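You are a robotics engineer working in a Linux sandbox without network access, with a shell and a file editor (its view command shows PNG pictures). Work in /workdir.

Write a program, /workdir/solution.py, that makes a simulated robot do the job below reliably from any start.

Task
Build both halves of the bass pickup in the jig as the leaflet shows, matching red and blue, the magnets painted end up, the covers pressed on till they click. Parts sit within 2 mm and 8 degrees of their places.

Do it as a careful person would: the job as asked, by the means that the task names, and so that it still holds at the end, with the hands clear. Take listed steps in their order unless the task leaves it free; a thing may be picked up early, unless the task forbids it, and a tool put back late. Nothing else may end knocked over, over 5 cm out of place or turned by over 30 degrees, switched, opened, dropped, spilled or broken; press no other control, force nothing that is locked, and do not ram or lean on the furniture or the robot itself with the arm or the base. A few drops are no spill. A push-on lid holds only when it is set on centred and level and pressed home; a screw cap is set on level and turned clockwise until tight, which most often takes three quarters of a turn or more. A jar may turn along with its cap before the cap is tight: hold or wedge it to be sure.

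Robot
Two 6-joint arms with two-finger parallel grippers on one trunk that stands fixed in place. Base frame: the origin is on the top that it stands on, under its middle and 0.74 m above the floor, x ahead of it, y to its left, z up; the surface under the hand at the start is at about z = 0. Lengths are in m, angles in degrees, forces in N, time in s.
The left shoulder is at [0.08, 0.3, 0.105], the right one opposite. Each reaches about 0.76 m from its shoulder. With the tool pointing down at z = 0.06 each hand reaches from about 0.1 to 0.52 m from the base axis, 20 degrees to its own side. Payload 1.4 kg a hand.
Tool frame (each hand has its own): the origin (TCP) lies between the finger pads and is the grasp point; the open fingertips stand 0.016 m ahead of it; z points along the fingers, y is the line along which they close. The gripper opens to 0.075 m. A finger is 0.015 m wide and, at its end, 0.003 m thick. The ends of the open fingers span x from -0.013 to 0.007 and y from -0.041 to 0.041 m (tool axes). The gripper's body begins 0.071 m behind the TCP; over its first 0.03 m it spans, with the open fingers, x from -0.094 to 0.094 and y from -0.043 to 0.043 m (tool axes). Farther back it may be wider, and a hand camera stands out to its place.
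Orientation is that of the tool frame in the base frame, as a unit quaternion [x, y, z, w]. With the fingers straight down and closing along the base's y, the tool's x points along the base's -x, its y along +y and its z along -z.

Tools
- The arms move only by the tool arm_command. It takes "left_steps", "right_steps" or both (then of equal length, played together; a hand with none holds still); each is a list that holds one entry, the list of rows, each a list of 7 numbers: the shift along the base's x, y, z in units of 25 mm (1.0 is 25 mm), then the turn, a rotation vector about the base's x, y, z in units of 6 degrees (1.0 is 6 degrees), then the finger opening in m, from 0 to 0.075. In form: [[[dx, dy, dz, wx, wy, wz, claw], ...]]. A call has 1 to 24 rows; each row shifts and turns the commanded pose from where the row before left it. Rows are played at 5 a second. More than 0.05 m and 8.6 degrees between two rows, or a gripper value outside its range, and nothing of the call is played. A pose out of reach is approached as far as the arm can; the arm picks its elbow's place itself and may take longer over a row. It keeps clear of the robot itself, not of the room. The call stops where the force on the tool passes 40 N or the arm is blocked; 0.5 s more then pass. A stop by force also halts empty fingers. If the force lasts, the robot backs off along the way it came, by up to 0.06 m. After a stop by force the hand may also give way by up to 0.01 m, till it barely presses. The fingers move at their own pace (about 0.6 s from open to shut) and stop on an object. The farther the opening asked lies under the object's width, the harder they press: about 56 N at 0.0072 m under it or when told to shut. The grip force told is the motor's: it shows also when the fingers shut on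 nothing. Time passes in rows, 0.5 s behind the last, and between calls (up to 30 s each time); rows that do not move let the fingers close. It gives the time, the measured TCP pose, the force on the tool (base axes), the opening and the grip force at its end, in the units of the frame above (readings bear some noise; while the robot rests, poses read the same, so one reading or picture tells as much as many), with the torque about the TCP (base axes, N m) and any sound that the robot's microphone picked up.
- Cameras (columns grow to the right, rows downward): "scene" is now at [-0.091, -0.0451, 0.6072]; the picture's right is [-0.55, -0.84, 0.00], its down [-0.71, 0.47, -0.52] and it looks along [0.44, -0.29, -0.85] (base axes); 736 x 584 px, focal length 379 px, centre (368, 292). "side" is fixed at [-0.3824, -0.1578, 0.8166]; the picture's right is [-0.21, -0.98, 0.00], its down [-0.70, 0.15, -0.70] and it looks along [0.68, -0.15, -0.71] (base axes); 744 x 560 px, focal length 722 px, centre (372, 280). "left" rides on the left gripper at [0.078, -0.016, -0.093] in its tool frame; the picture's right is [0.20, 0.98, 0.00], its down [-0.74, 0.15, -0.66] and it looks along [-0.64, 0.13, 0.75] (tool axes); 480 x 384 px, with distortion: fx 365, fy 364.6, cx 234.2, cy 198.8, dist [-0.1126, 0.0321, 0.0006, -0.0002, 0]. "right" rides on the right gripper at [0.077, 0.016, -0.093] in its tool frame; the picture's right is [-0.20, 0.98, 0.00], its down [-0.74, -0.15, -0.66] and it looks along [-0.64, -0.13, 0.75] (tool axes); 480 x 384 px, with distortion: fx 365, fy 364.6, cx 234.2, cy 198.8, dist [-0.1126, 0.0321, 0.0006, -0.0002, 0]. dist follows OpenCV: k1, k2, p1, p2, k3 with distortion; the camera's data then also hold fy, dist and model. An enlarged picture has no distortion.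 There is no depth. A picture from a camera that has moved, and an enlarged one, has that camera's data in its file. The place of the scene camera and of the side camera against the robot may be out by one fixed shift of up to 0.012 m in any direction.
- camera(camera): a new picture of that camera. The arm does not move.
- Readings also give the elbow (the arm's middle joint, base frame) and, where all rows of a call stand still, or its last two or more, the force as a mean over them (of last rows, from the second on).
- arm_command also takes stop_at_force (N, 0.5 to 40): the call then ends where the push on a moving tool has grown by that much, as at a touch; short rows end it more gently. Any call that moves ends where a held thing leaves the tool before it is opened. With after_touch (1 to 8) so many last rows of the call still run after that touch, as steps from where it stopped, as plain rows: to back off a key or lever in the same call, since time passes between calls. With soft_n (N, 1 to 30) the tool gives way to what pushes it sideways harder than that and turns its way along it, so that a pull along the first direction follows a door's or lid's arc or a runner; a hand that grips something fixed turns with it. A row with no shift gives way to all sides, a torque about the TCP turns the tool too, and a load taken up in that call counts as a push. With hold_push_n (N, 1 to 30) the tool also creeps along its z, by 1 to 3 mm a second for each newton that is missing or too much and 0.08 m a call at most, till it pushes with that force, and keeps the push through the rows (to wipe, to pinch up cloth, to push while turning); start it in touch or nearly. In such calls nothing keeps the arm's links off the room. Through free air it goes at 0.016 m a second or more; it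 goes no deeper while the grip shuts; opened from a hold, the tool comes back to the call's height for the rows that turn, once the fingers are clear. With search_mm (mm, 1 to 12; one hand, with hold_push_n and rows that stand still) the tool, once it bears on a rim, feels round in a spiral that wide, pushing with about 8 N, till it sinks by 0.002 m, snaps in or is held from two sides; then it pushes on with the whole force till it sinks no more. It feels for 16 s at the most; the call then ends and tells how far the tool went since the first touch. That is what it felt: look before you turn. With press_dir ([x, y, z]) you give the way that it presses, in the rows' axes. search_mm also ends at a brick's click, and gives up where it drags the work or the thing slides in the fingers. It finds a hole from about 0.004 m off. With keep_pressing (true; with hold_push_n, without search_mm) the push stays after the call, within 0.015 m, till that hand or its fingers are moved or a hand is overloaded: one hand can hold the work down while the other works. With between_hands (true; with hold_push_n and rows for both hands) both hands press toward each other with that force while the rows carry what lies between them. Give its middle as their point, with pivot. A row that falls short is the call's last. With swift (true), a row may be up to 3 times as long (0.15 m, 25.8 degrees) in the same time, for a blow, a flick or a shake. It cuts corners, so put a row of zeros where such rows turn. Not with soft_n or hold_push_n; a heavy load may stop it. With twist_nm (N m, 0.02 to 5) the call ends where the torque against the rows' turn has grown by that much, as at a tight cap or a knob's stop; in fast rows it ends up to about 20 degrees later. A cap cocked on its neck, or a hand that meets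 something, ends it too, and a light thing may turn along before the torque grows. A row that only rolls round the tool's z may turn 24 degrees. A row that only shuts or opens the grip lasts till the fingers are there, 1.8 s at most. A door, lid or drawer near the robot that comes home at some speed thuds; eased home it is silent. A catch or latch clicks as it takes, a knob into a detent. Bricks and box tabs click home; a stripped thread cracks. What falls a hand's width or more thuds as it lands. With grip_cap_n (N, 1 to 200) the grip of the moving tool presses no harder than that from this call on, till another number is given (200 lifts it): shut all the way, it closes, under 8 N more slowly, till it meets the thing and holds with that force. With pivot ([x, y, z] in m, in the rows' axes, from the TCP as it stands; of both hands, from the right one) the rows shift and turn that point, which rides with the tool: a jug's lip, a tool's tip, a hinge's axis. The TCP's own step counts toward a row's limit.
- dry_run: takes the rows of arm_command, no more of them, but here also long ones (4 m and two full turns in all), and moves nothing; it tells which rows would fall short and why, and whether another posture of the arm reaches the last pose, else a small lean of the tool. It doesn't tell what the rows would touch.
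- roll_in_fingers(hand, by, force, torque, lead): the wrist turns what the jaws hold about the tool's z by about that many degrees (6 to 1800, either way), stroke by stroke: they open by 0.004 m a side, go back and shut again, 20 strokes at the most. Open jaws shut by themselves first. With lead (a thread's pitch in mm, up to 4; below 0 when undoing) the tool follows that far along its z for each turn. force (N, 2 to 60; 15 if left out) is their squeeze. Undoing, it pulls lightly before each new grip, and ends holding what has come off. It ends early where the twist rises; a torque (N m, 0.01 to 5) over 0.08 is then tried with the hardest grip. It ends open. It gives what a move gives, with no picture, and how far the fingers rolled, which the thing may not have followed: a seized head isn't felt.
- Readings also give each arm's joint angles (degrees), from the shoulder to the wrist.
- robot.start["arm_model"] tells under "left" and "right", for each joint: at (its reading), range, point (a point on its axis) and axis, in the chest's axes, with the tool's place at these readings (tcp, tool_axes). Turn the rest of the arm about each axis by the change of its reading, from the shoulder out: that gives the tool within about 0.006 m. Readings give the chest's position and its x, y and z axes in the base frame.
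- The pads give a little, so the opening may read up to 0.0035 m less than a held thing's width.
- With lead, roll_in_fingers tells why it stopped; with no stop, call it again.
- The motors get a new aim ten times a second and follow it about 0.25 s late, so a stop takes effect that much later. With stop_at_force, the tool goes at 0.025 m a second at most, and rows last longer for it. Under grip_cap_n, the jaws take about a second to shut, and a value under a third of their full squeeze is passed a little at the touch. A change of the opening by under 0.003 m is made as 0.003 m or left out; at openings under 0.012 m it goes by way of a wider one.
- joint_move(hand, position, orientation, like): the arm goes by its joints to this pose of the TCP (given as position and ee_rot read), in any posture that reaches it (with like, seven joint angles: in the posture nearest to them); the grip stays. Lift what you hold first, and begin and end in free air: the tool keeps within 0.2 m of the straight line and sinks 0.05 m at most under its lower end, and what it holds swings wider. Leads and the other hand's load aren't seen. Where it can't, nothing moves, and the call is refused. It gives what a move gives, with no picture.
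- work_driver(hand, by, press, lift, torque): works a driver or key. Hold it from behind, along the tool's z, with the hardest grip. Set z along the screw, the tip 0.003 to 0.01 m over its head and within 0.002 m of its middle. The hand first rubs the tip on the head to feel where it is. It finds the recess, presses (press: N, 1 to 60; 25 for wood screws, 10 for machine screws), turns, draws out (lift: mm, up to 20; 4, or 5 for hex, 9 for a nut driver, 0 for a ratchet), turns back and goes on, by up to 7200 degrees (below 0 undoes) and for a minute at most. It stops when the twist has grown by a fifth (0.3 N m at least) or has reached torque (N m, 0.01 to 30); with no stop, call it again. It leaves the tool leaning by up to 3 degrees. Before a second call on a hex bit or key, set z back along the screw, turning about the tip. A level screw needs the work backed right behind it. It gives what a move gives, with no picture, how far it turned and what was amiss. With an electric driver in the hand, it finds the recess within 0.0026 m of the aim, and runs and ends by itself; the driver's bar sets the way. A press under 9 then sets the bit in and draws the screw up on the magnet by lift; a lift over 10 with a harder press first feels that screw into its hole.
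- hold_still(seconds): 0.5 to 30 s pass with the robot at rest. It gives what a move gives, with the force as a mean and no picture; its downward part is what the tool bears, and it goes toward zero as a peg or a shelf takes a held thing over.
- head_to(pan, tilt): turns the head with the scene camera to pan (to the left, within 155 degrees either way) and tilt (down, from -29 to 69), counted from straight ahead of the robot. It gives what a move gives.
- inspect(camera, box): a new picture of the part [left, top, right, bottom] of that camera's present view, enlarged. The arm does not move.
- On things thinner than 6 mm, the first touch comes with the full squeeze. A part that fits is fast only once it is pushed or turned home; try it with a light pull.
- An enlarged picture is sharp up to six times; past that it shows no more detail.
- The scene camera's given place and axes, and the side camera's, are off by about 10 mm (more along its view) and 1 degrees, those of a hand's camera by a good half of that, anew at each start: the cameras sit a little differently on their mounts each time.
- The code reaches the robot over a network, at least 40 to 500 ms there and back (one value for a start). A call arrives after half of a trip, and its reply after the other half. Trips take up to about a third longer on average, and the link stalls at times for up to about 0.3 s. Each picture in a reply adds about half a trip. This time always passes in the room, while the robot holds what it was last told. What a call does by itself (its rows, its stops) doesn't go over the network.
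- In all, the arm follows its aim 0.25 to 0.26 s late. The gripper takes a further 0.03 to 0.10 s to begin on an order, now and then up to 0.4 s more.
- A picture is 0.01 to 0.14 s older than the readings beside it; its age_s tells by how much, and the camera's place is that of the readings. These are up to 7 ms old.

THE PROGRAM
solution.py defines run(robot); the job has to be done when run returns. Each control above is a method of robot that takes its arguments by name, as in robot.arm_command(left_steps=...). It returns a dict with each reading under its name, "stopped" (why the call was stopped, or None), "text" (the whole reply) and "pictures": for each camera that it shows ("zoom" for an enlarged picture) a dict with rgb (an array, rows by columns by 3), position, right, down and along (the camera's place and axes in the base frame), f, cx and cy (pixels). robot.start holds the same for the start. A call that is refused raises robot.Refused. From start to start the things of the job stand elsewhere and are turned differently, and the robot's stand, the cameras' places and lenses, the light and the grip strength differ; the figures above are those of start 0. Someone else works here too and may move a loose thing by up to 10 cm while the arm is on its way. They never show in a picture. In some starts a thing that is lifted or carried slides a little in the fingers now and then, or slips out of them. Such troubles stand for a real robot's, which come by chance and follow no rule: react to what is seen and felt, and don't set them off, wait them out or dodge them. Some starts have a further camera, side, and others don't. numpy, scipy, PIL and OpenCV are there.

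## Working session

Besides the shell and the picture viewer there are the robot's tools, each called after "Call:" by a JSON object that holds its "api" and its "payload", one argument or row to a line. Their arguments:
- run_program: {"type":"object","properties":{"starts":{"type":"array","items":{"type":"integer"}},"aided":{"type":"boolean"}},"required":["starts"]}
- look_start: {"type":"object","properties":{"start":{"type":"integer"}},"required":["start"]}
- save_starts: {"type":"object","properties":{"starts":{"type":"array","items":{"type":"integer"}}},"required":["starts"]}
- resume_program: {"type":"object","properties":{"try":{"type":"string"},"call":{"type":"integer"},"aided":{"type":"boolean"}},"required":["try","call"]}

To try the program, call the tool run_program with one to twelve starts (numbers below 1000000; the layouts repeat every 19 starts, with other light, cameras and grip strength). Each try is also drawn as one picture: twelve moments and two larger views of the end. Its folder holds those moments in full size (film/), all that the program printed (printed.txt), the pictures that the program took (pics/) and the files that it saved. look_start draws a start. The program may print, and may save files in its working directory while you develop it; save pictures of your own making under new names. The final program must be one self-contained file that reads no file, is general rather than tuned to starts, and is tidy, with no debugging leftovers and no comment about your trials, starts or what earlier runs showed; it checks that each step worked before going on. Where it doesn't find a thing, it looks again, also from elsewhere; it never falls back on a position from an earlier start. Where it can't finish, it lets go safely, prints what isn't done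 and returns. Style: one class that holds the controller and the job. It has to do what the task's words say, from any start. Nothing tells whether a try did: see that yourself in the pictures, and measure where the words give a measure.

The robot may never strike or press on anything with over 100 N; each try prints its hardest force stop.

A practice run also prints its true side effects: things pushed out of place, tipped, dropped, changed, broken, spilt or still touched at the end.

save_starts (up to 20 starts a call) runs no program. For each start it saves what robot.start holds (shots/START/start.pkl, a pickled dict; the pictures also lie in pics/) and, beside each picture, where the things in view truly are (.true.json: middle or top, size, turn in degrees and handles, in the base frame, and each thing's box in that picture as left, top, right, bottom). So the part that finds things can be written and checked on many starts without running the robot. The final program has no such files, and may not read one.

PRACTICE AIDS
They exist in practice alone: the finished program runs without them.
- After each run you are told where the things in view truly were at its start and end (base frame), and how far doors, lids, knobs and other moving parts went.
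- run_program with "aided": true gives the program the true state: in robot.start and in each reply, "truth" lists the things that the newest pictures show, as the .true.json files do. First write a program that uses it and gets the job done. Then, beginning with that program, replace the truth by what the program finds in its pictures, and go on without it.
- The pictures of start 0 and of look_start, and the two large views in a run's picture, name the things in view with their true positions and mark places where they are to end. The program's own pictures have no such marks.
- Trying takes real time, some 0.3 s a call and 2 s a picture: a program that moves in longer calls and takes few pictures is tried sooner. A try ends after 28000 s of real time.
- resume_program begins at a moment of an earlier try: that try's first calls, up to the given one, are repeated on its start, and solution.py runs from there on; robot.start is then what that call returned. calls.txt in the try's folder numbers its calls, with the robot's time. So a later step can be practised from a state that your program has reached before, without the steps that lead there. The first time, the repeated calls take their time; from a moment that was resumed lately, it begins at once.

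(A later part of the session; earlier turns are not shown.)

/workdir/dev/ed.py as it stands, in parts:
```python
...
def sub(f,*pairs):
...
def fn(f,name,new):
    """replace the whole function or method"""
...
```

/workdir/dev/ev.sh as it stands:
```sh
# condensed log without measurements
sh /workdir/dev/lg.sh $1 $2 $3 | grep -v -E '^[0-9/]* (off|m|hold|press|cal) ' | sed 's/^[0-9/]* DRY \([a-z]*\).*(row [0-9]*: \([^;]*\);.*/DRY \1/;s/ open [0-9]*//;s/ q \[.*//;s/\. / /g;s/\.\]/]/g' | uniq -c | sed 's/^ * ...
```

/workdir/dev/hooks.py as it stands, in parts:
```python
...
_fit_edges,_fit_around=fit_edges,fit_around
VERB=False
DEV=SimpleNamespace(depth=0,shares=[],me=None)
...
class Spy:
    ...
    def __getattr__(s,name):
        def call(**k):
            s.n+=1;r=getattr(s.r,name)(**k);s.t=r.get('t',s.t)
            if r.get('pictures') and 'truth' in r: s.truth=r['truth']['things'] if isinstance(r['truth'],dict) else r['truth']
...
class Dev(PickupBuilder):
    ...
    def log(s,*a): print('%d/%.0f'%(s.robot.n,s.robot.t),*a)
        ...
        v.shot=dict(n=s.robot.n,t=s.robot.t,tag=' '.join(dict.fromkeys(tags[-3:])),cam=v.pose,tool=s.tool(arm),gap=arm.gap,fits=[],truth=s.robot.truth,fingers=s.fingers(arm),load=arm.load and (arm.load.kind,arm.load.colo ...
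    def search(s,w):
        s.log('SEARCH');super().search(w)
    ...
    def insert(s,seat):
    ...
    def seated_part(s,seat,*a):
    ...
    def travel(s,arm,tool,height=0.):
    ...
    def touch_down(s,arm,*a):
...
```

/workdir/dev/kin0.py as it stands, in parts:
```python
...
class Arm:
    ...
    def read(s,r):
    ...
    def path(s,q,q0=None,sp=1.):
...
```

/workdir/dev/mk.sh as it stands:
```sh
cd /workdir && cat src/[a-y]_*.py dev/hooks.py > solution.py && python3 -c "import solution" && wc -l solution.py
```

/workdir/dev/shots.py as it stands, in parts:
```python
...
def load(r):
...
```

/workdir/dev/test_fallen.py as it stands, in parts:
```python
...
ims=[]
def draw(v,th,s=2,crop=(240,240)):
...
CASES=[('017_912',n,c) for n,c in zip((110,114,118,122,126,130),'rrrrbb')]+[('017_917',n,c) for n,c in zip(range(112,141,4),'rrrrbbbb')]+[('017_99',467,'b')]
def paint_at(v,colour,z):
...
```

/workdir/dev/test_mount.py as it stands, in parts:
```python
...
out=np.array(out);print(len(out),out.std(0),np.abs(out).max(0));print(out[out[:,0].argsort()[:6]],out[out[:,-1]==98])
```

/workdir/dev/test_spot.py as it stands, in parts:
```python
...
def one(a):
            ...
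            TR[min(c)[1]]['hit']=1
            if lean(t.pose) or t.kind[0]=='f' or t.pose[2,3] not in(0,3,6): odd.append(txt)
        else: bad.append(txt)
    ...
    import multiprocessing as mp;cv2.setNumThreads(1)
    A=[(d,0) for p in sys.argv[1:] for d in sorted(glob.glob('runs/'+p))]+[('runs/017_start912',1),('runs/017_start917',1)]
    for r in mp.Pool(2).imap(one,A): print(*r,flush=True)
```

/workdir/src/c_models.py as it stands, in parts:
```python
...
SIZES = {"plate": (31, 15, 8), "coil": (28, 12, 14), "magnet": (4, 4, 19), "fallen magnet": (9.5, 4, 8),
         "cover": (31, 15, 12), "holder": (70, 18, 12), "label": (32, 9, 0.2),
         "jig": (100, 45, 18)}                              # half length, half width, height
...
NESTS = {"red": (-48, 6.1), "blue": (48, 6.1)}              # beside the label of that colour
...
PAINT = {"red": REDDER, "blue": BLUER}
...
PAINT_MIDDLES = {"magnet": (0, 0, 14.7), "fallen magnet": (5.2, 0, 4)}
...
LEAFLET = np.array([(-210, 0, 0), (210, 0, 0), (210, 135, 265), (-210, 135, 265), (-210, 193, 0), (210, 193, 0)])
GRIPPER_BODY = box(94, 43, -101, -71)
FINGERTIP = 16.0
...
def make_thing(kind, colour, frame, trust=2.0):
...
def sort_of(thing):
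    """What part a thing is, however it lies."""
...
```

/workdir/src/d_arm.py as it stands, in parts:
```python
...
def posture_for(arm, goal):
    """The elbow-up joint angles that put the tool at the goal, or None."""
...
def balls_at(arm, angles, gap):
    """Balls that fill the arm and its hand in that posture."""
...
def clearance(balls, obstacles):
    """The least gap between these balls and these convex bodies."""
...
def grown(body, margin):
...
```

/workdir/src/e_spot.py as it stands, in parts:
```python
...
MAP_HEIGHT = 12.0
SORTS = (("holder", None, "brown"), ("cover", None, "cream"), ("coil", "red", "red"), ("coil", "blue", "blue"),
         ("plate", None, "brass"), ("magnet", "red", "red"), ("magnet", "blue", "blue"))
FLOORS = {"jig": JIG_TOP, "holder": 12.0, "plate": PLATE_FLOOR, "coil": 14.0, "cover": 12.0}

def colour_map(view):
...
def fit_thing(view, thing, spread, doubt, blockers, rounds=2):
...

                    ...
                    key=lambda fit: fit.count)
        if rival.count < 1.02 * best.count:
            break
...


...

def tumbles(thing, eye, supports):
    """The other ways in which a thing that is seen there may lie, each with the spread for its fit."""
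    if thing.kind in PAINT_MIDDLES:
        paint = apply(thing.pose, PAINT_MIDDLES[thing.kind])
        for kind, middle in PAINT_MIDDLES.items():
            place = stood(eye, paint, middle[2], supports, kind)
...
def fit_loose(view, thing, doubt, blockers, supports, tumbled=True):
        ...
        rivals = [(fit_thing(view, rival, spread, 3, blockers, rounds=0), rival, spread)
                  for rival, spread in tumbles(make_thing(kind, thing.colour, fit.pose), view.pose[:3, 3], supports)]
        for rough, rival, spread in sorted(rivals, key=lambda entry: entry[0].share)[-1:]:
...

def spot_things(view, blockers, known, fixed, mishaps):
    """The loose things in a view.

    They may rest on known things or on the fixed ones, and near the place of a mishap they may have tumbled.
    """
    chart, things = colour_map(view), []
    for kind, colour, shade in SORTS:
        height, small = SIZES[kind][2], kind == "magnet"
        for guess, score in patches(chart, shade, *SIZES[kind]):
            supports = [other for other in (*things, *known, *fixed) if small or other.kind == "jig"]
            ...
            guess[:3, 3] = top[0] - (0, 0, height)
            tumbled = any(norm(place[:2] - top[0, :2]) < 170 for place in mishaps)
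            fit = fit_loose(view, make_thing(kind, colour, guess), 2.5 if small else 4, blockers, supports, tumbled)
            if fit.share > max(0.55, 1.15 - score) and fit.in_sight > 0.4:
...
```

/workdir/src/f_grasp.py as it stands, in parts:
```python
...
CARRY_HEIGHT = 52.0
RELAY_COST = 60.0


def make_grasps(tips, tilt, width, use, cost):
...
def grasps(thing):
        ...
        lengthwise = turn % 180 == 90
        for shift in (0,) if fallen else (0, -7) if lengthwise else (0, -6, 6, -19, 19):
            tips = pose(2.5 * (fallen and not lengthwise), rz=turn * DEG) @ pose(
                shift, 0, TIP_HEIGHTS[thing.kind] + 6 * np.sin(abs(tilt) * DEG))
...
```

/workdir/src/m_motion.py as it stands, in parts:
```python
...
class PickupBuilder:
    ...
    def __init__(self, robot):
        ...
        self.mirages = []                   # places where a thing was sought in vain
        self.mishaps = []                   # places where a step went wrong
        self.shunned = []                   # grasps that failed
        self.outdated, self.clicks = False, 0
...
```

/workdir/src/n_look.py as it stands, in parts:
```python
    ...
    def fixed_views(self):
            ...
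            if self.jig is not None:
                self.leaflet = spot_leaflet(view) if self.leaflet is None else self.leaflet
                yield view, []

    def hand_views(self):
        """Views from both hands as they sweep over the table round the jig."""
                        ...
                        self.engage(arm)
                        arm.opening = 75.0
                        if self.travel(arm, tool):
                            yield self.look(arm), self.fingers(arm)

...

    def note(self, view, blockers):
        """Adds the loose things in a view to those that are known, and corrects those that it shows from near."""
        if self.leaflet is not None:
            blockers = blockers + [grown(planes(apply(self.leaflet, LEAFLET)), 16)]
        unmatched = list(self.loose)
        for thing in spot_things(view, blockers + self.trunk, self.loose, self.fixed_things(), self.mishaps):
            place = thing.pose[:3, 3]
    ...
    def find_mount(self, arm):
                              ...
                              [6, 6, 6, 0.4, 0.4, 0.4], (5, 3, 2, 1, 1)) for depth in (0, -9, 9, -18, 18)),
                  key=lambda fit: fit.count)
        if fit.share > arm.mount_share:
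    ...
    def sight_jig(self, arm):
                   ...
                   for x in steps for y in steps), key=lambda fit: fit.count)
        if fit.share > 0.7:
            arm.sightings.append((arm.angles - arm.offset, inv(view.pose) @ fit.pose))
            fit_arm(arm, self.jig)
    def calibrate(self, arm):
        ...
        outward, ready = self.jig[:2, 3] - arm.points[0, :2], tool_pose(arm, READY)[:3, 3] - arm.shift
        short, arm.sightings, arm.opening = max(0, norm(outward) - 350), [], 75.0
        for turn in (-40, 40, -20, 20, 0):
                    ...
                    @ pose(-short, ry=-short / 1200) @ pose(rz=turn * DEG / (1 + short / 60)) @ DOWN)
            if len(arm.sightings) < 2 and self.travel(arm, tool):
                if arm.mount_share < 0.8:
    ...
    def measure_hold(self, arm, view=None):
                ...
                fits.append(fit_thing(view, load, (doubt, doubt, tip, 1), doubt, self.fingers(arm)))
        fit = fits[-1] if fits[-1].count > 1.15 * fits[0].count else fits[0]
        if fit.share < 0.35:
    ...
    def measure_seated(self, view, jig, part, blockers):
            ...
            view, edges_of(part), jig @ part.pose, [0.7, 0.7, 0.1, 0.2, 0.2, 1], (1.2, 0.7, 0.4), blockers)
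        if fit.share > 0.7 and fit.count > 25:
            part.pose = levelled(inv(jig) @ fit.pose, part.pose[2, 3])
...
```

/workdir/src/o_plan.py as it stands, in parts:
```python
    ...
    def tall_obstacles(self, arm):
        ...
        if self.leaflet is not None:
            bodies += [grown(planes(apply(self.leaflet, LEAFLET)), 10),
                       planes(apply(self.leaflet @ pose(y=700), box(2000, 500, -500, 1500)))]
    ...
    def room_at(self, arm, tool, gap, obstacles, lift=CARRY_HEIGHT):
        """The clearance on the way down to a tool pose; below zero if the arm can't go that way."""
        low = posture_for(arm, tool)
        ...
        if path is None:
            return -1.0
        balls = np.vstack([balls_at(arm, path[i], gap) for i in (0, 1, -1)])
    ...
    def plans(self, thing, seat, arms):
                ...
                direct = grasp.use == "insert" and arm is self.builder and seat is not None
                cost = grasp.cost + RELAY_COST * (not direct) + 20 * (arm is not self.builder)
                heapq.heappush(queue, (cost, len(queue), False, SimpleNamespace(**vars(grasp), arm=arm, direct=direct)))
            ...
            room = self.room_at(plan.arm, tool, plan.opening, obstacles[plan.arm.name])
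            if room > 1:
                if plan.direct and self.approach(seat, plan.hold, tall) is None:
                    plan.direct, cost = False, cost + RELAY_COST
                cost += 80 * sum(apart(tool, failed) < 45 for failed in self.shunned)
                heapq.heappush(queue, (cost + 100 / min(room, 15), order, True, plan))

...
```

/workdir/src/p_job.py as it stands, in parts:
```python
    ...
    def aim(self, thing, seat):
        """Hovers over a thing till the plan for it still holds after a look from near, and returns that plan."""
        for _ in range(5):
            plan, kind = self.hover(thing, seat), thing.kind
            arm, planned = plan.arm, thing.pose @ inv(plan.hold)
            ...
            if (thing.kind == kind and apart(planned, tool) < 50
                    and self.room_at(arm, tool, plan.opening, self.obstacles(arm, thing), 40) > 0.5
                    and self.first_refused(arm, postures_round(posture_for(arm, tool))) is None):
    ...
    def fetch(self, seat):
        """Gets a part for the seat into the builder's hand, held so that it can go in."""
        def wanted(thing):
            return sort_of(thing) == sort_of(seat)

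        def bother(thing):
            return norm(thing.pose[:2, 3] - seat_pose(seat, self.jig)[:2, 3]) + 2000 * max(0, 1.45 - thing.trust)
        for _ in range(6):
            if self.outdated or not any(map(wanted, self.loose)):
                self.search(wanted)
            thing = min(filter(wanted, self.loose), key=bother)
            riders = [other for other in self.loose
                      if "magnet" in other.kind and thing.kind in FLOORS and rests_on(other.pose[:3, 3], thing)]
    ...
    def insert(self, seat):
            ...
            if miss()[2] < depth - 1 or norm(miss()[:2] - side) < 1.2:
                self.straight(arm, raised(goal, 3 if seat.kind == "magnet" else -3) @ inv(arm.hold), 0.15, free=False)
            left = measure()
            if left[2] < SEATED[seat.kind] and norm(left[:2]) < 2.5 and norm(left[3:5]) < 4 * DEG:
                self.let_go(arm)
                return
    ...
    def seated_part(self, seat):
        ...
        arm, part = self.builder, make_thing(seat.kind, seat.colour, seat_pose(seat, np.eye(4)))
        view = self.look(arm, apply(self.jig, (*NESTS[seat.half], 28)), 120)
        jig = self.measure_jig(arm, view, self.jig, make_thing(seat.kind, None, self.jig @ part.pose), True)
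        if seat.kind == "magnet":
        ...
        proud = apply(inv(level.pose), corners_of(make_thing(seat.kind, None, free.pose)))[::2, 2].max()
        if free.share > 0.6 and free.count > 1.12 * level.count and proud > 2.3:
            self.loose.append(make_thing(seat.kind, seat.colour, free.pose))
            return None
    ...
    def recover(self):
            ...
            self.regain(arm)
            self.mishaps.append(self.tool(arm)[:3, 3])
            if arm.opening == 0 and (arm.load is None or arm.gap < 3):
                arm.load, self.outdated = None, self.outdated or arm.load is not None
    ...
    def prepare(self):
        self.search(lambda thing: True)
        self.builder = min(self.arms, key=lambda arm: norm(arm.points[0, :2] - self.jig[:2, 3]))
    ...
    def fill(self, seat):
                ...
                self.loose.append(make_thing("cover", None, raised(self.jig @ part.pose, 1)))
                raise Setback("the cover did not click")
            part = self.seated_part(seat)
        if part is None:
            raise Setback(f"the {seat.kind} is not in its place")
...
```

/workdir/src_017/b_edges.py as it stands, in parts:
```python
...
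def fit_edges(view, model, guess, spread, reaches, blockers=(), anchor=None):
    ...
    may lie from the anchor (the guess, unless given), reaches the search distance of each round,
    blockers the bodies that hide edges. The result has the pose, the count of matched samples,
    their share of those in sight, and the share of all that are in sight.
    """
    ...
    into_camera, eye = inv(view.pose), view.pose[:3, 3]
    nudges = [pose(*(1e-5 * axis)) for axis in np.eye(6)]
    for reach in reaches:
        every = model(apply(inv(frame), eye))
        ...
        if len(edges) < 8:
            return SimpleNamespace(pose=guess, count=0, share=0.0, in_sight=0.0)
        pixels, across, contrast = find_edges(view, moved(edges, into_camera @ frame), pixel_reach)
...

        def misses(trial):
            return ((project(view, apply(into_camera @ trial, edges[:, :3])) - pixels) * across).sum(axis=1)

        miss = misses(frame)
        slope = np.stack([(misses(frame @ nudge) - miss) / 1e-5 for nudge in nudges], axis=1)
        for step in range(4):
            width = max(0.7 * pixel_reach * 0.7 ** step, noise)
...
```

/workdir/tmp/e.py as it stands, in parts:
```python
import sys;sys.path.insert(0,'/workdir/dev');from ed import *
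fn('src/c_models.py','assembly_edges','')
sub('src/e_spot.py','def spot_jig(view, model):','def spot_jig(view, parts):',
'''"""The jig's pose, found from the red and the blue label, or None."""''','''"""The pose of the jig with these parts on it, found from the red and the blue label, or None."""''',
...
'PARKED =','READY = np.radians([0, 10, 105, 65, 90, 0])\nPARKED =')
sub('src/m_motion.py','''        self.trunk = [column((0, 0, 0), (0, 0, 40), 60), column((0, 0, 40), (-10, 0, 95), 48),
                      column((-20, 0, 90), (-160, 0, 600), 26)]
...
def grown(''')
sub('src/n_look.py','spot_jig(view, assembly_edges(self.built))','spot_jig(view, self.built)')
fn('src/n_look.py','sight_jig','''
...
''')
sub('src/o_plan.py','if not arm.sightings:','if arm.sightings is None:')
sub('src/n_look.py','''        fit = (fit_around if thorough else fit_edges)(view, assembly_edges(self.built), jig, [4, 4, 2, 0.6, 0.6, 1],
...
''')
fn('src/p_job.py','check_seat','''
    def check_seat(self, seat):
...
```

View /workdir/start0/pics/000_scene.png

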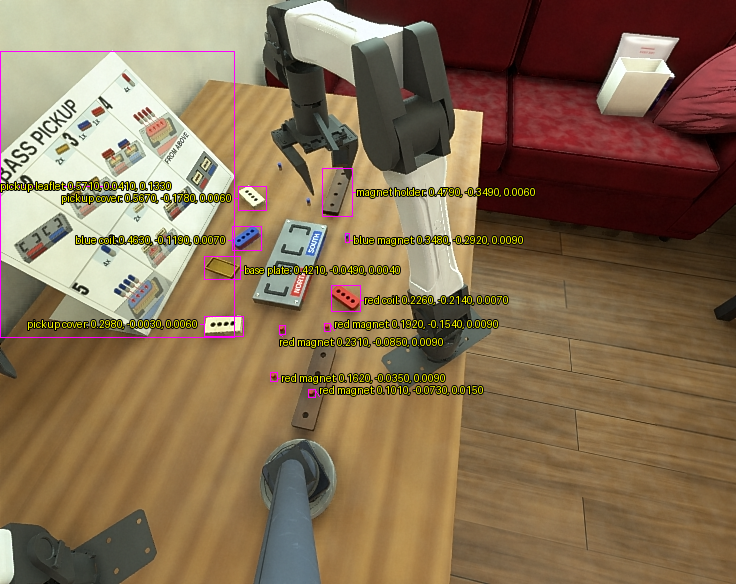

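```bash
cd /workdir; cp -r src src_018; cat > tmp/e1.py <<'EOF'
import sys;sys.path.insert(0,'/workdir/dev')
from ed import *
sub('src/b_edges.py',
'''blockers the bodies that hide edges. The result has the pose, the count of matched samples,
    their share of those in sight, and the share of all that are in sight.''',
'''blockers the bodies that hide edges. The result has the pose, the share of the samples that
    are in sight, the share of those that are matched, and its merit against other fits.''',
'''    nudges = [pose(*(1e-5 * axis)) for axis in np.eye(6)]
''','',
'pose=guess, count=0, share=0.0, in_sight=0.0','pose=guess, in_sight=0.0, share=0.0, merit=0.0',
'''        def misses(trial):
            return ((project(view, apply(into_camera @ trial, edges[:, :3])) - pixels) * across).sum(axis=1)

        miss = misses(frame)
        slope = np.stack([(misses(frame @ nudge) - miss) / 1e-5 for nudge in nudges], axis=1)
''','''        def misses(points):
            return ((project(view, apply(into_camera @ frame, points)) - pixels) * across).sum(axis=-1)

        miss = misses(edges[:, :3])
        slope = (misses(edges[:, :3] + 1e-5 * np.eye(3)[:, None]) - miss).T / 1e-5
        slope = np.c_[slope, np.cross(edges[:, :3], slope)]
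''',
'''            miss = misses(frame)
    count = np.tanh(contrast / 3)[found & (np.abs(miss) < 1.6 * noise)].sum()
    return SimpleNamespace(pose=frame, count=count, share=count / len(edges), in_sight=len(edges) / len(every))''',
'''            miss = misses(edges[:, :3])
    share = np.mean(np.tanh(contrast / 3) * found * (np.abs(miss) < 1.6 * noise))
    return SimpleNamespace(pose=frame, in_sight=len(edges) / len(every), share=share, merit=share ** 2 * len(edges))''',
'key=lambda fit: fit.count','key=lambda fit: fit.merit')
for f in ('e_spot','n_look'):
    p='/workdir/src/%s.py'%f;s=open(p).read();s=s.replace('key=lambda fit: fit.count','key=lambda fit: fit.merit');open(p,'w').write(s)
sub('src/c_models.py','GRIPPER_BODY =','LEAFLET_ZONE = np.vstack([LEAFLET, LEAFLET + (0, 0, 28)]) * (1.07, 1, 1)       # with a margin, except at its foot\nGRIPPER_BODY =')
sub('src/e_spot.py','rival.count < 1.02 * best.count','rival.merit < 1.04 * best.merit',
'''def tumbles(thing, eye, supports):
    """The other ways in which a thing that is seen there may lie, each with the spread for its fit."""
    if thing.kind in PAINT_MIDDLES:
        paint = apply(thing.pose, PAINT_MIDDLES[thing.kind])
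''','''def paint_near(view, point, colour):
    """The middle of the dab of that paint which is seen near the point."""
    points = apply(inv(view.pose), point) + np.mgrid[-24:25, -24:25, :1].T[0]
    paint = np.log(sample(view.rgb, project(view, points)) + 20) @ PAINT[colour]
    dab = (cv2.GaussianBlur(paint, (0, 0), 3) - cv2.GaussianBlur(paint, (0, 0), 7))[10:-10, 10:-10]
    return apply(view.pose, points[10:-10, 10:-10][np.unravel_index(dab.argmax(), dab.shape)])


def tumbles(view, thing, supports):
    """The other ways in which a thing that is seen there may lie, each with the spread for its fit."""
    eye = view.pose[:3, 3]
    if thing.kind in PAINT_MIDDLES:
        paint = paint_near(view, apply(thing.pose, PAINT_MIDDLES[thing.kind]), thing.colour)
''',
'tumbles(make_thing(kind, thing.colour, fit.pose), view.pose[:3, 3], supports)','tumbles(view, make_thing(kind, thing.colour, fit.pose), supports)',
'''def spot_things(view, blockers, known, fixed, mishaps):
    """The loose things in a view.

    They may rest on known things or on the fixed ones, and near the place of a mishap they may have tumbled.
    """
    chart, things = colour_map(view), []
    for kind, colour, shade in SORTS:
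        height, small = SIZES[kind][2], kind == "magnet"
''','''def spot_things(view, blockers, known, fixed, lost):
    """The loose things in a view. They may rest on known or fixed things, and a lost sort may have tumbled."""
    chart, things = colour_map(view), []
    for (kind, colour), (shade, count) in SORTS.items():
        if list(map(sort_of, fixed)).count((kind, colour)) == count:
            continue
        height, small, tumbled = SIZES[kind][2], kind == "magnet", (kind, colour) == lost
''',
'''            tumbled = any(norm(place[:2] - top[0, :2]) < 170 for place in mishaps)
''','',
'''SORTS = (("holder", None, "brown"), ("cover", None, "cream"), ("coil", "red", "red"), ("coil", "blue", "blue"),
         ("plate", None, "brass"), ("magnet", "red", "red"), ("magnet", "blue", "blue"))
''','''SORTS = {("holder", None): ("brown", 2), ("cover", None): ("cream", 2), ("coil", "red"): ("red", 1),
         ("coil", "blue"): ("blue", 1), ("plate", None): ("brass", 2), ("magnet", "red"): ("red", 4),
         ("magnet", "blue"): ("blue", 4)}       # kind and colour: shade and count
''')
sub('src/f_grasp.py','''        for shift in (0,) if fallen else (0, -7) if lengthwise else (0, -6, 6, -19, 19):
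''','''        across, along = ((0,), (0, 4.5, -3)) if fallen else ((0, -6, 6, -19, 19), (0, -7))
        for shift in along if lengthwise else across:
''')
sub('src/m_motion.py','''        self.mishaps = []                   # places where a step went wrong
''','')
sub('src/n_look.py',
'''                self.leaflet = spot_leaflet(view) if self.leaflet is None else self.leaflet
''','''                leaflet = spot_leaflet(view) if self.leaflet is None or (camera, turn) == ("scene", 0) else None
                self.leaflet = self.leaflet if leaflet is None else leaflet
''',
'''                        arm.opening = 75.0
                        if self.travel(arm, tool):
''','''                        if self.take_stand(arm, tool):
''',
'''    def hand_views(self):''','''    def take_stand(self, arm, tool):
        """Takes the open hand to a pose for a look, if there is ample room. Returns whether it did."""
        posture, arm.opening = posture_for(arm, tool), 75.0
        return (posture is not None and clearance(balls_at(arm, posture, 75), self.obstacles(arm)) > 15
                and self.travel(arm, tool))

    def hand_views(self):''',
'def note(self, view, blockers):','def note(self, view, blockers, lost=None):',
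'grown(planes(apply(self.leaflet, LEAFLET)), 16)','planes(apply(self.leaflet, LEAFLET_ZONE))',
'self.fixed_things(), self.mishaps)','self.fixed_things(), lost)',
'if fit.share > 0.7:\n            arm.sight','if fit.share > (0.7 if arm is self.builder else 0.53):\n            arm.sight',
'short, arm.sightings, arm.opening = max(0, norm(outward) - 350), [], 75.0','short, arm.sightings = max(0, norm(outward) - 350), []',
'< 2 and self.travel(arm, tool)','< 2 and self.take_stand(arm, tool)',
'fits[-1].count > 1.15 * fits[0].count','fits[-1].merit > 1.3 * fits[0].merit',
'fit.count > 25','fit.merit > 20')
fn('src/n_look.py','search','''
    def stock(self, sort):
        return [thing for thing in self.loose if sort in (None, sort_of(thing))]

    def search(self, sort=None):
        """Looks round, from one place after another, until a thing of that sort (else of any) shows clearly."""
        for views in (self.fixed_views, self.hand_views):
            for view, blockers in views():
                self.note(view, blockers, sort)
                self.outdated = False
                if any(thing.trust > 1 for thing in self.stock(sort)):
                    return
            if self.jig is None:
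                raise Setback("the jig is nowhere to be seen")
        if not self.stock(sort):
            raise Failure("the part is nowhere to be seen")
''')
sub('src/o_plan.py','grown(planes(apply(self.leaflet, LEAFLET)), 10)','planes(apply(self.leaflet, LEAFLET_ZONE))',
"below zero if the arm can't go that way","none at all if the arm can't go that way",'return -1.0','return -np.inf',
'20 * (arm is not self.builder)','50 * (arm is not self.builder)',
'            if room > 1:\n                if plan.direct','            if room > -SQUEEZE:\n                if plan.direct',
'(cost + 100 / min(room, 15), order, True, plan)','(cost + 100 / np.clip(room, 1, 15) + 100 * max(0, 1 - room), order, True, plan)')
sub('src/f_grasp.py','RELAY_COST = 60.0\n','RELAY_COST = 60.0\nSQUEEZE = 3.0               # how far the fingers may seem to overlap a neighbour where there is no other way\n')
sub('src/p_job.py','''        for _ in range(5):
            plan, kind''','''        for needed in np.linspace(0.5, -SQUEEZE, 5):
            plan, kind''','40) > 0.5','40) > needed',
'''        def wanted(thing):
            return sort_of(thing) == sort_of(seat)

''','',
'''            if self.outdated or not any(map(wanted, self.loose)):
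                self.search(wanted)
            thing = min(filter(wanted, self.loose), key=bother)
''','''            if self.outdated or not self.stock(sort_of(seat)):
                self.search(sort_of(seat))
            thing = min(self.stock(sort_of(seat)), key=bother)
''',
''' @ inv(arm.hold), 0.15, free=False)
''',''' @ inv(arm.hold), 0.15, free=False)
            if SEATED[seat.kind] - 1 < miss()[2] < depth - 2.5 and seat.kind == "magnet":
                self.touch_down(arm, 1 + (miss()[2] > 9))
''',
'''            self.mishaps.append(self.tool(arm)[:3, 3])
''','',
'self.search(lambda thing: True)','self.search()',
'''        view = self.look(arm, apply(self.jig, (*NESTS[seat.half], 28)), 120)
''','''        for thing in self.stock(sort_of(seat)):
            if norm((thing.pose - self.jig @ part.pose)[:2, 3]) < SIZES[seat.kind][1]:
                self.forget(thing)
        view = self.look(arm, apply(self.jig, (*NESTS[seat.half], 28)), 120)
''',
'''        if free.share > 0.6 and free.count > 1.12 * level.count and proud > 2.3:
''','''        if free.share > max(0.6, level.share + 0.08) and free.merit > 1.2 * level.merit and proud > SEATED[seat.kind] + 0.6:
''',
'''                raise Setback("the cover did not click")
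            part = self.seated_part(seat)
''','''                raise Setback("the cover did not click")
''')
sub('dev/hooks.py','''    def search(s,w):''','''    def search(s,w=None):''',
's.n+=1;r=getattr','''if time.time()-T0>LIMIT: raise RuntimeError('dev time limit')
            s.n+=1;r=getattr''','VERB=False','VERB=False;T0=time.time();LIMIT=4200')
EOF
python3 tmp/e1.py && sh dev/mk.sh; grep -n "\.count\b" src/*.py; grep -h -E "^[0-9/]* +CHECK" runs/018*/printed.txt | wc -l; sh dev/lg.sh 018_123 540 700 | cut -c1-140
```

```text
1793 solution.py
src/e_spot.py:182:        if list(map(sort_of, fixed)).count((kind, colour)) == count:
src/p_job.py:286:            missing = [f"{count - built.count(kind)} {kind}(s)" for kind, count in PART_COUNTS.items()
src/p_job.py:287:                       if built.count(kind) < count]
109
546/892 press F [-0.3 0.4 4.5] [381.1 236.5 54. ] lean 1.5 lead [-0.2 1.6 0.9 -1.4 1. 0.2]
547/893 press F [0.5 0.3 6.8] [380.6 236.1 54. ] lean 1.4 lead [-0.2 2.4 1.5 -2. 1.7 0.2]
548/895 press F [-0.6 0.2 11.1] [380.9 235.8 53.6] lean 1.4 lead [-0.2 3.1 2.1 -2.7 2.3 0.2]
549/897 press F [-0.2 0.3 13.8] [381. 235.7 53.3] lean 1.4 lead [-0.2 3.9 2.6 -3.3 3. 0.2]
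550/898 press F [0. 0.1 18.1] [380.9 236. 52.6] lean 1.5 lead [-0.2 4.6 3.2 -3.9 3.6 0.3]
551/900 TEXT heard: snap
551/900 press F [-0.1 0.9 23. ] [380.8 236.3 51.3] lean 1.7 lead [-0.3 5.3 3.7 -4.5 4.2 0.2]
552/902 press F [-0.8 1. 4.6] [381.6 236.3 52.9] lean 1.7 lead [-0.3 0.6 0.4 -0.7 0.3 0.1]
554/905 CHECK 0.88 1.00 1.00 [-0.1 0. -0.2 0.2 0.4 -0.1] [0.7 0.8 0. 0. 0. -0.3] true [363, 241, 26, 26] -135.0 0
554/905 INSTALL cover blue
556/911 hover cover [280.2 -22.3 0. ] left direct tilt 0 open 52 cost 0 q [52. 28. 81. 71. 90. 58.]
558/911 reloc 0.87 [0.1 0.3 3.1 0. 0. -0. ] cov z 3.1 true [263, -13, 0, 0] -175.0 0
562/918 reloc 0.92 [-0.2 -0.4 -0.1 0. 0. -0. ] cov z 3.1 true [263, -13, 0, 0] -175.0 0
570/932 hold 0.74 [0. -0.2 -0.2 0.6 0.2 -0.3] gap 29.6
570/932 m 0.74 0.86 [0.1 -1.5 33. -1. 0.4 0.2] F [0.5 0.4 0.6] true [296, 173, 59, 59] -135.0 2
573/938 m 0.81 0.93 [-0.3 -2. 13.5 -0.9 -0.5 -0.1] F [-0.6 0.4 -0.9] true [296, 173, 39, 40] -136.0 1
576/942 m 0.81 0.93 [0.8 -1.1 13.6 -0.8 -0.8 -0.1] F [-0.2 0.5 0.1] true [296, 174, 39, 40] -135.0 1
579/948 m 0.88 0.77 [-0.5 -0.2 1. -0.3 0.1 -0.1] F [0.8 0.1 5.7] true [295, 174, 27, 27] -135.0 0
582/952 CHECK 0.84 0.98 1.00 [1.2 0.1 1.5 0.4 -0. -0.1] [-0.6 0.1 0. 0. 0. -0.1] true [295, 174, 27, 27] -135.0 0
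588/964 press F [0.1 0.3 2.6] [312.8 167.7 54.9] lean 1.0 lead [-0.6 1.4 1.1 -1.1 0.1 -0.1]
589/966 press F [0.1 0. 6.4] [312.7 168. 54.7] lean 1.0 lead [-0.5 2. 1.7 -1.6 0.9 -0.1]
590/967 press F [-0.1 0.1 9.9] [312. 167.9 54.4] lean 1.1 lead [-0.6 2.6 2.2 -2. 1.7 -0.1]
591/969 press F [0.4 0.1 14.7] [312.2 168. 54.1] lean 1.0 lead [-0.5 3.3 2.8 -2.4 2.5 -0.1]
592/971 press F [0.2 0.1 18.2] [312. 167.7 53.7] lean 1.1 lead [-0.6 3.9 3.4 -2.9 3.4 -0. ]
593/972 TEXT heard: snap
593/972 press F [0.3 1.7 22. ] [312.3 167.5 52.4] lean 1.2 lead [-0.7 4.4 3.9 -3.2 4.2 -0. ]
594/974 press F [0.3 2.2 6.5] [313.5 167.8 53.5] lean 1.0 lead [-0.6 0.5 0.4 -0.4 -0.6 -0.1]
596/977 CHECK 0.85 1.00 1.00 [0. 0.1 0.1 0.4 -0. -0. ] [0.2 0.5 0. 0. 0. -0.1] true [295, 174, 26, 26] -135.0 0
597/983 off [-3.2 -6.5 4.4] park
597/983 END built 14 real 1401 cpu 95
```

```bash
cd /workdir; cat > tmp/e2.py <<'EOF'
import sys;sys.path.insert(0,'/workdir/dev')
from ed import *
sub('src/p_job.py','''                self.forget(thing)
        view = self.look(arm, apply(self.jig''','''                self.forget(thing)
        if seat.kind == "cover" and self.clicks > seat.clicks:
            return part
        view = self.look(arm, apply(self.jig''')
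sub('dev/test_spot.py',"+[('runs/017_start912',1),('runs/017_start917',1)]","","if lean(t.pose) or","if lean(t.pose)>.01 or")
EOF
python3 tmp/e2.py
cat > dev/test_fallen2.py <<'EOF'
__name__='x';exec(open('/workdir/dev/test_fallen.py').read())
rng=np.random.default_rng(0)
for r,n,c in CASES+[('018_931',906,'b')]:
    s=load(r)[n];v=make_view(pic(s));v.pose=s['cam'];colour=dict(r='red',b='blue')[c];z=22 if n in(126,130,136,140) else 4
    P=paint_at(v,colour,z);out=[];t0=time.time()
    sup=[make_thing('jig',None,pose(*P[:2]))]*(z>10)
    for k in range(3):
        g=at_height(v.pose[:3,3],P,z+10.7)-[0,0,14.7]+np.r_[rng.uniform(-7,7,2),0]
        f=fit_loose(v,make_thing('magnet',colour,pose(*g)),5,s['fingers'],sup);out.append('%s %.2f %4.0f'%(f.kind[:3],f.share,heading(f.pose)/DEG))
    print(r,n,out,'%.1f'%((time.time()-t0)/3));ims.append(draw(v,make_thing(f.kind,colour,f.pose),1.2,(200,170)))
mont(ims,'/workdir/tmp/a.png',6)
EOF
python3 dev/test_fallen2.py; python3 dev/test_mount.py | tail -5
```

```text
017_912 110 ['fal 0.74   -6', 'fal 0.73   -6', 'fal 0.73   -6'] 1.1
017_912 114 ['fal 0.89   -5', 'fal 0.89   -5', 'fal 0.89   -5'] 1.1
017_912 118 ['fal 0.87   -2', 'fal 0.91   -2', 'fal 0.90   -2'] 1.1
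017_912 122 ['fal 0.91   -2', 'fal 0.92   -1', 'fal 0.91   -2'] 1.0
017_912 126 ['fal 0.92  169', 'fal 0.92  169', 'fal 0.92  169'] 1.1
017_912 130 ['fal 0.91  169', 'fal 0.91  169', 'fal 0.91  169'] 1.0
017_917 112 ['fal 0.85  -86', 'fal 0.85  -86', 'fal 0.85  -86'] 1.1
017_917 116 ['fal 0.82  -85', 'fal 0.82  -84', 'fal 0.86  -84'] 0.9
017_917 120 ['fal 0.87 -140', 'fal 0.87 -140', 'fal 0.87 -140'] 1.0
017_917 124 ['fal 0.88 -140', 'fal 0.88 -140', 'fal 0.88 -140'] 1.2
017_917 128 ['fal 0.85 -136', 'fal 0.85 -136', 'fal 0.88 -136'] 1.2
017_917 132 ['fal 0.82 -136', 'fal 0.82 -139', 'fal 0.82 -139'] 1.1
017_917 136 ['fal 0.83 -170', 'fal 0.83 -170', 'fal 0.83 -170'] 1.1
017_917 140 ['fal 0.90 -171', 'fal 0.89 -171', 'fal 0.89 -171'] 1.1
017_99 467 ['fal 0.91  -12', 'fal 0.91  -12', 'fal 0.91  -12'] 1.1
018_931 906 ['fal 0.81    4', 'fal 0.81    4', 'fal 0.81    4'] 1.0
 [  0.82   0.02   0.68 -16.48   0.23   0.06  -0.33  66.  ]
 [  0.83  -5.68   1.77  -1.09   0.1    0.27   0.05  78.  ]
 [  0.85  -1.77  -0.11  16.05  -0.29  -0.21  -0.11  46.  ]
 [  0.85   1.06  -3.92  -5.83   0.06  -0.09  -0.52  47.  ]] [[ 0.93 -0.4  -1.84  4.73  0.47 -0.08 -0.28 98.  ]
 [ 0.93 -3.8  -5.32 18.72  0.12  0.18  0.3  98.  ]]
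```

```bash
cd /workdir; python3 dev/test_spot.py '013_*' '016_*' '017_*' '018_*' 2>&1 | cut -c1-220
```

```text
38 10s BAD  hol1.64(118,-98,0,0°) ODD MISSED
39 8s BAD  hol1.63(163,-28,0,0°) ODD MISSED
40 10s BAD ODD MISSED
42 8s BAD ODD MISSED
46 9s BAD bmag1.85(53,169,0,0°) ODD MISSED
47 9s BAD ODD MISSED
50 9s BAD ODD MISSED
51 7s BAD  hol1.63(98,36,0,0°) ODD MISSED
53 9s BAD ODD MISSED
54 9s BAD ODD MISSED
78 8s BAD ODD  pla1.82(357,-429,-1,5°) MISSED
79 10s BAD  hol1.61(154,-51,0,0°) ODD MISSED
83 9s BAD  hol1.62(162,-47,0,0°) ODD MISSED
85 8s BAD  hol1.74(139,224,0,0°)  hol1.62(461,408,0,0°)  cov1.54(288,9,0,0°) rcoi1.78(497,253,0,0°) bcoi1.70(461,162,0,0°)  pla1.85(367,114,0,0°)  pla1.67(259,80,0,0°) rmag1.78(450,397,6,0°) rmag1.69(278,409,0,0°) rmag1.
90 9s BAD  hol1.76(123,-77,0,0°) ODD MISSED
101 10s BAD ODD MISSED ('magnet holder', [0.328, -0.385])
104 9s BAD ODD MISSED
109 9s BAD  hol1.76(95,-74,0,0°) ODD MISSED
912 11s BAD  hol1.65(103,-84,0,0°) ODD MISSED
917 9s BAD bmag1.72(58,71,0,0°) ODD MISSED
96 9s BAD  hol1.64(186,-56,0,0°) ODD MISSED
98 10s BAD  hol1.60(171,-33,0,0°) ODD MISSED
99 8s BAD ODD MISSED
115 9s BAD  hol1.63(174,-56,0,0°) ODD MISSED
123 9s BAD ODD MISSED
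127 9s BAD  hol1.61(106,11,0,0°) ODD MISSED
129 14s BAD ODD MISSED
931 10s BAD  hol1.60(109,-92,0,0°) ODD MISSED
933 10s BAD ODD MISSED
936 9s BAD bmag1.68(48,68,0,0°) ODD MISSED
```

```bash
cd /workdir; sh dev/mk.sh
```

```text
1795 solution.py
```

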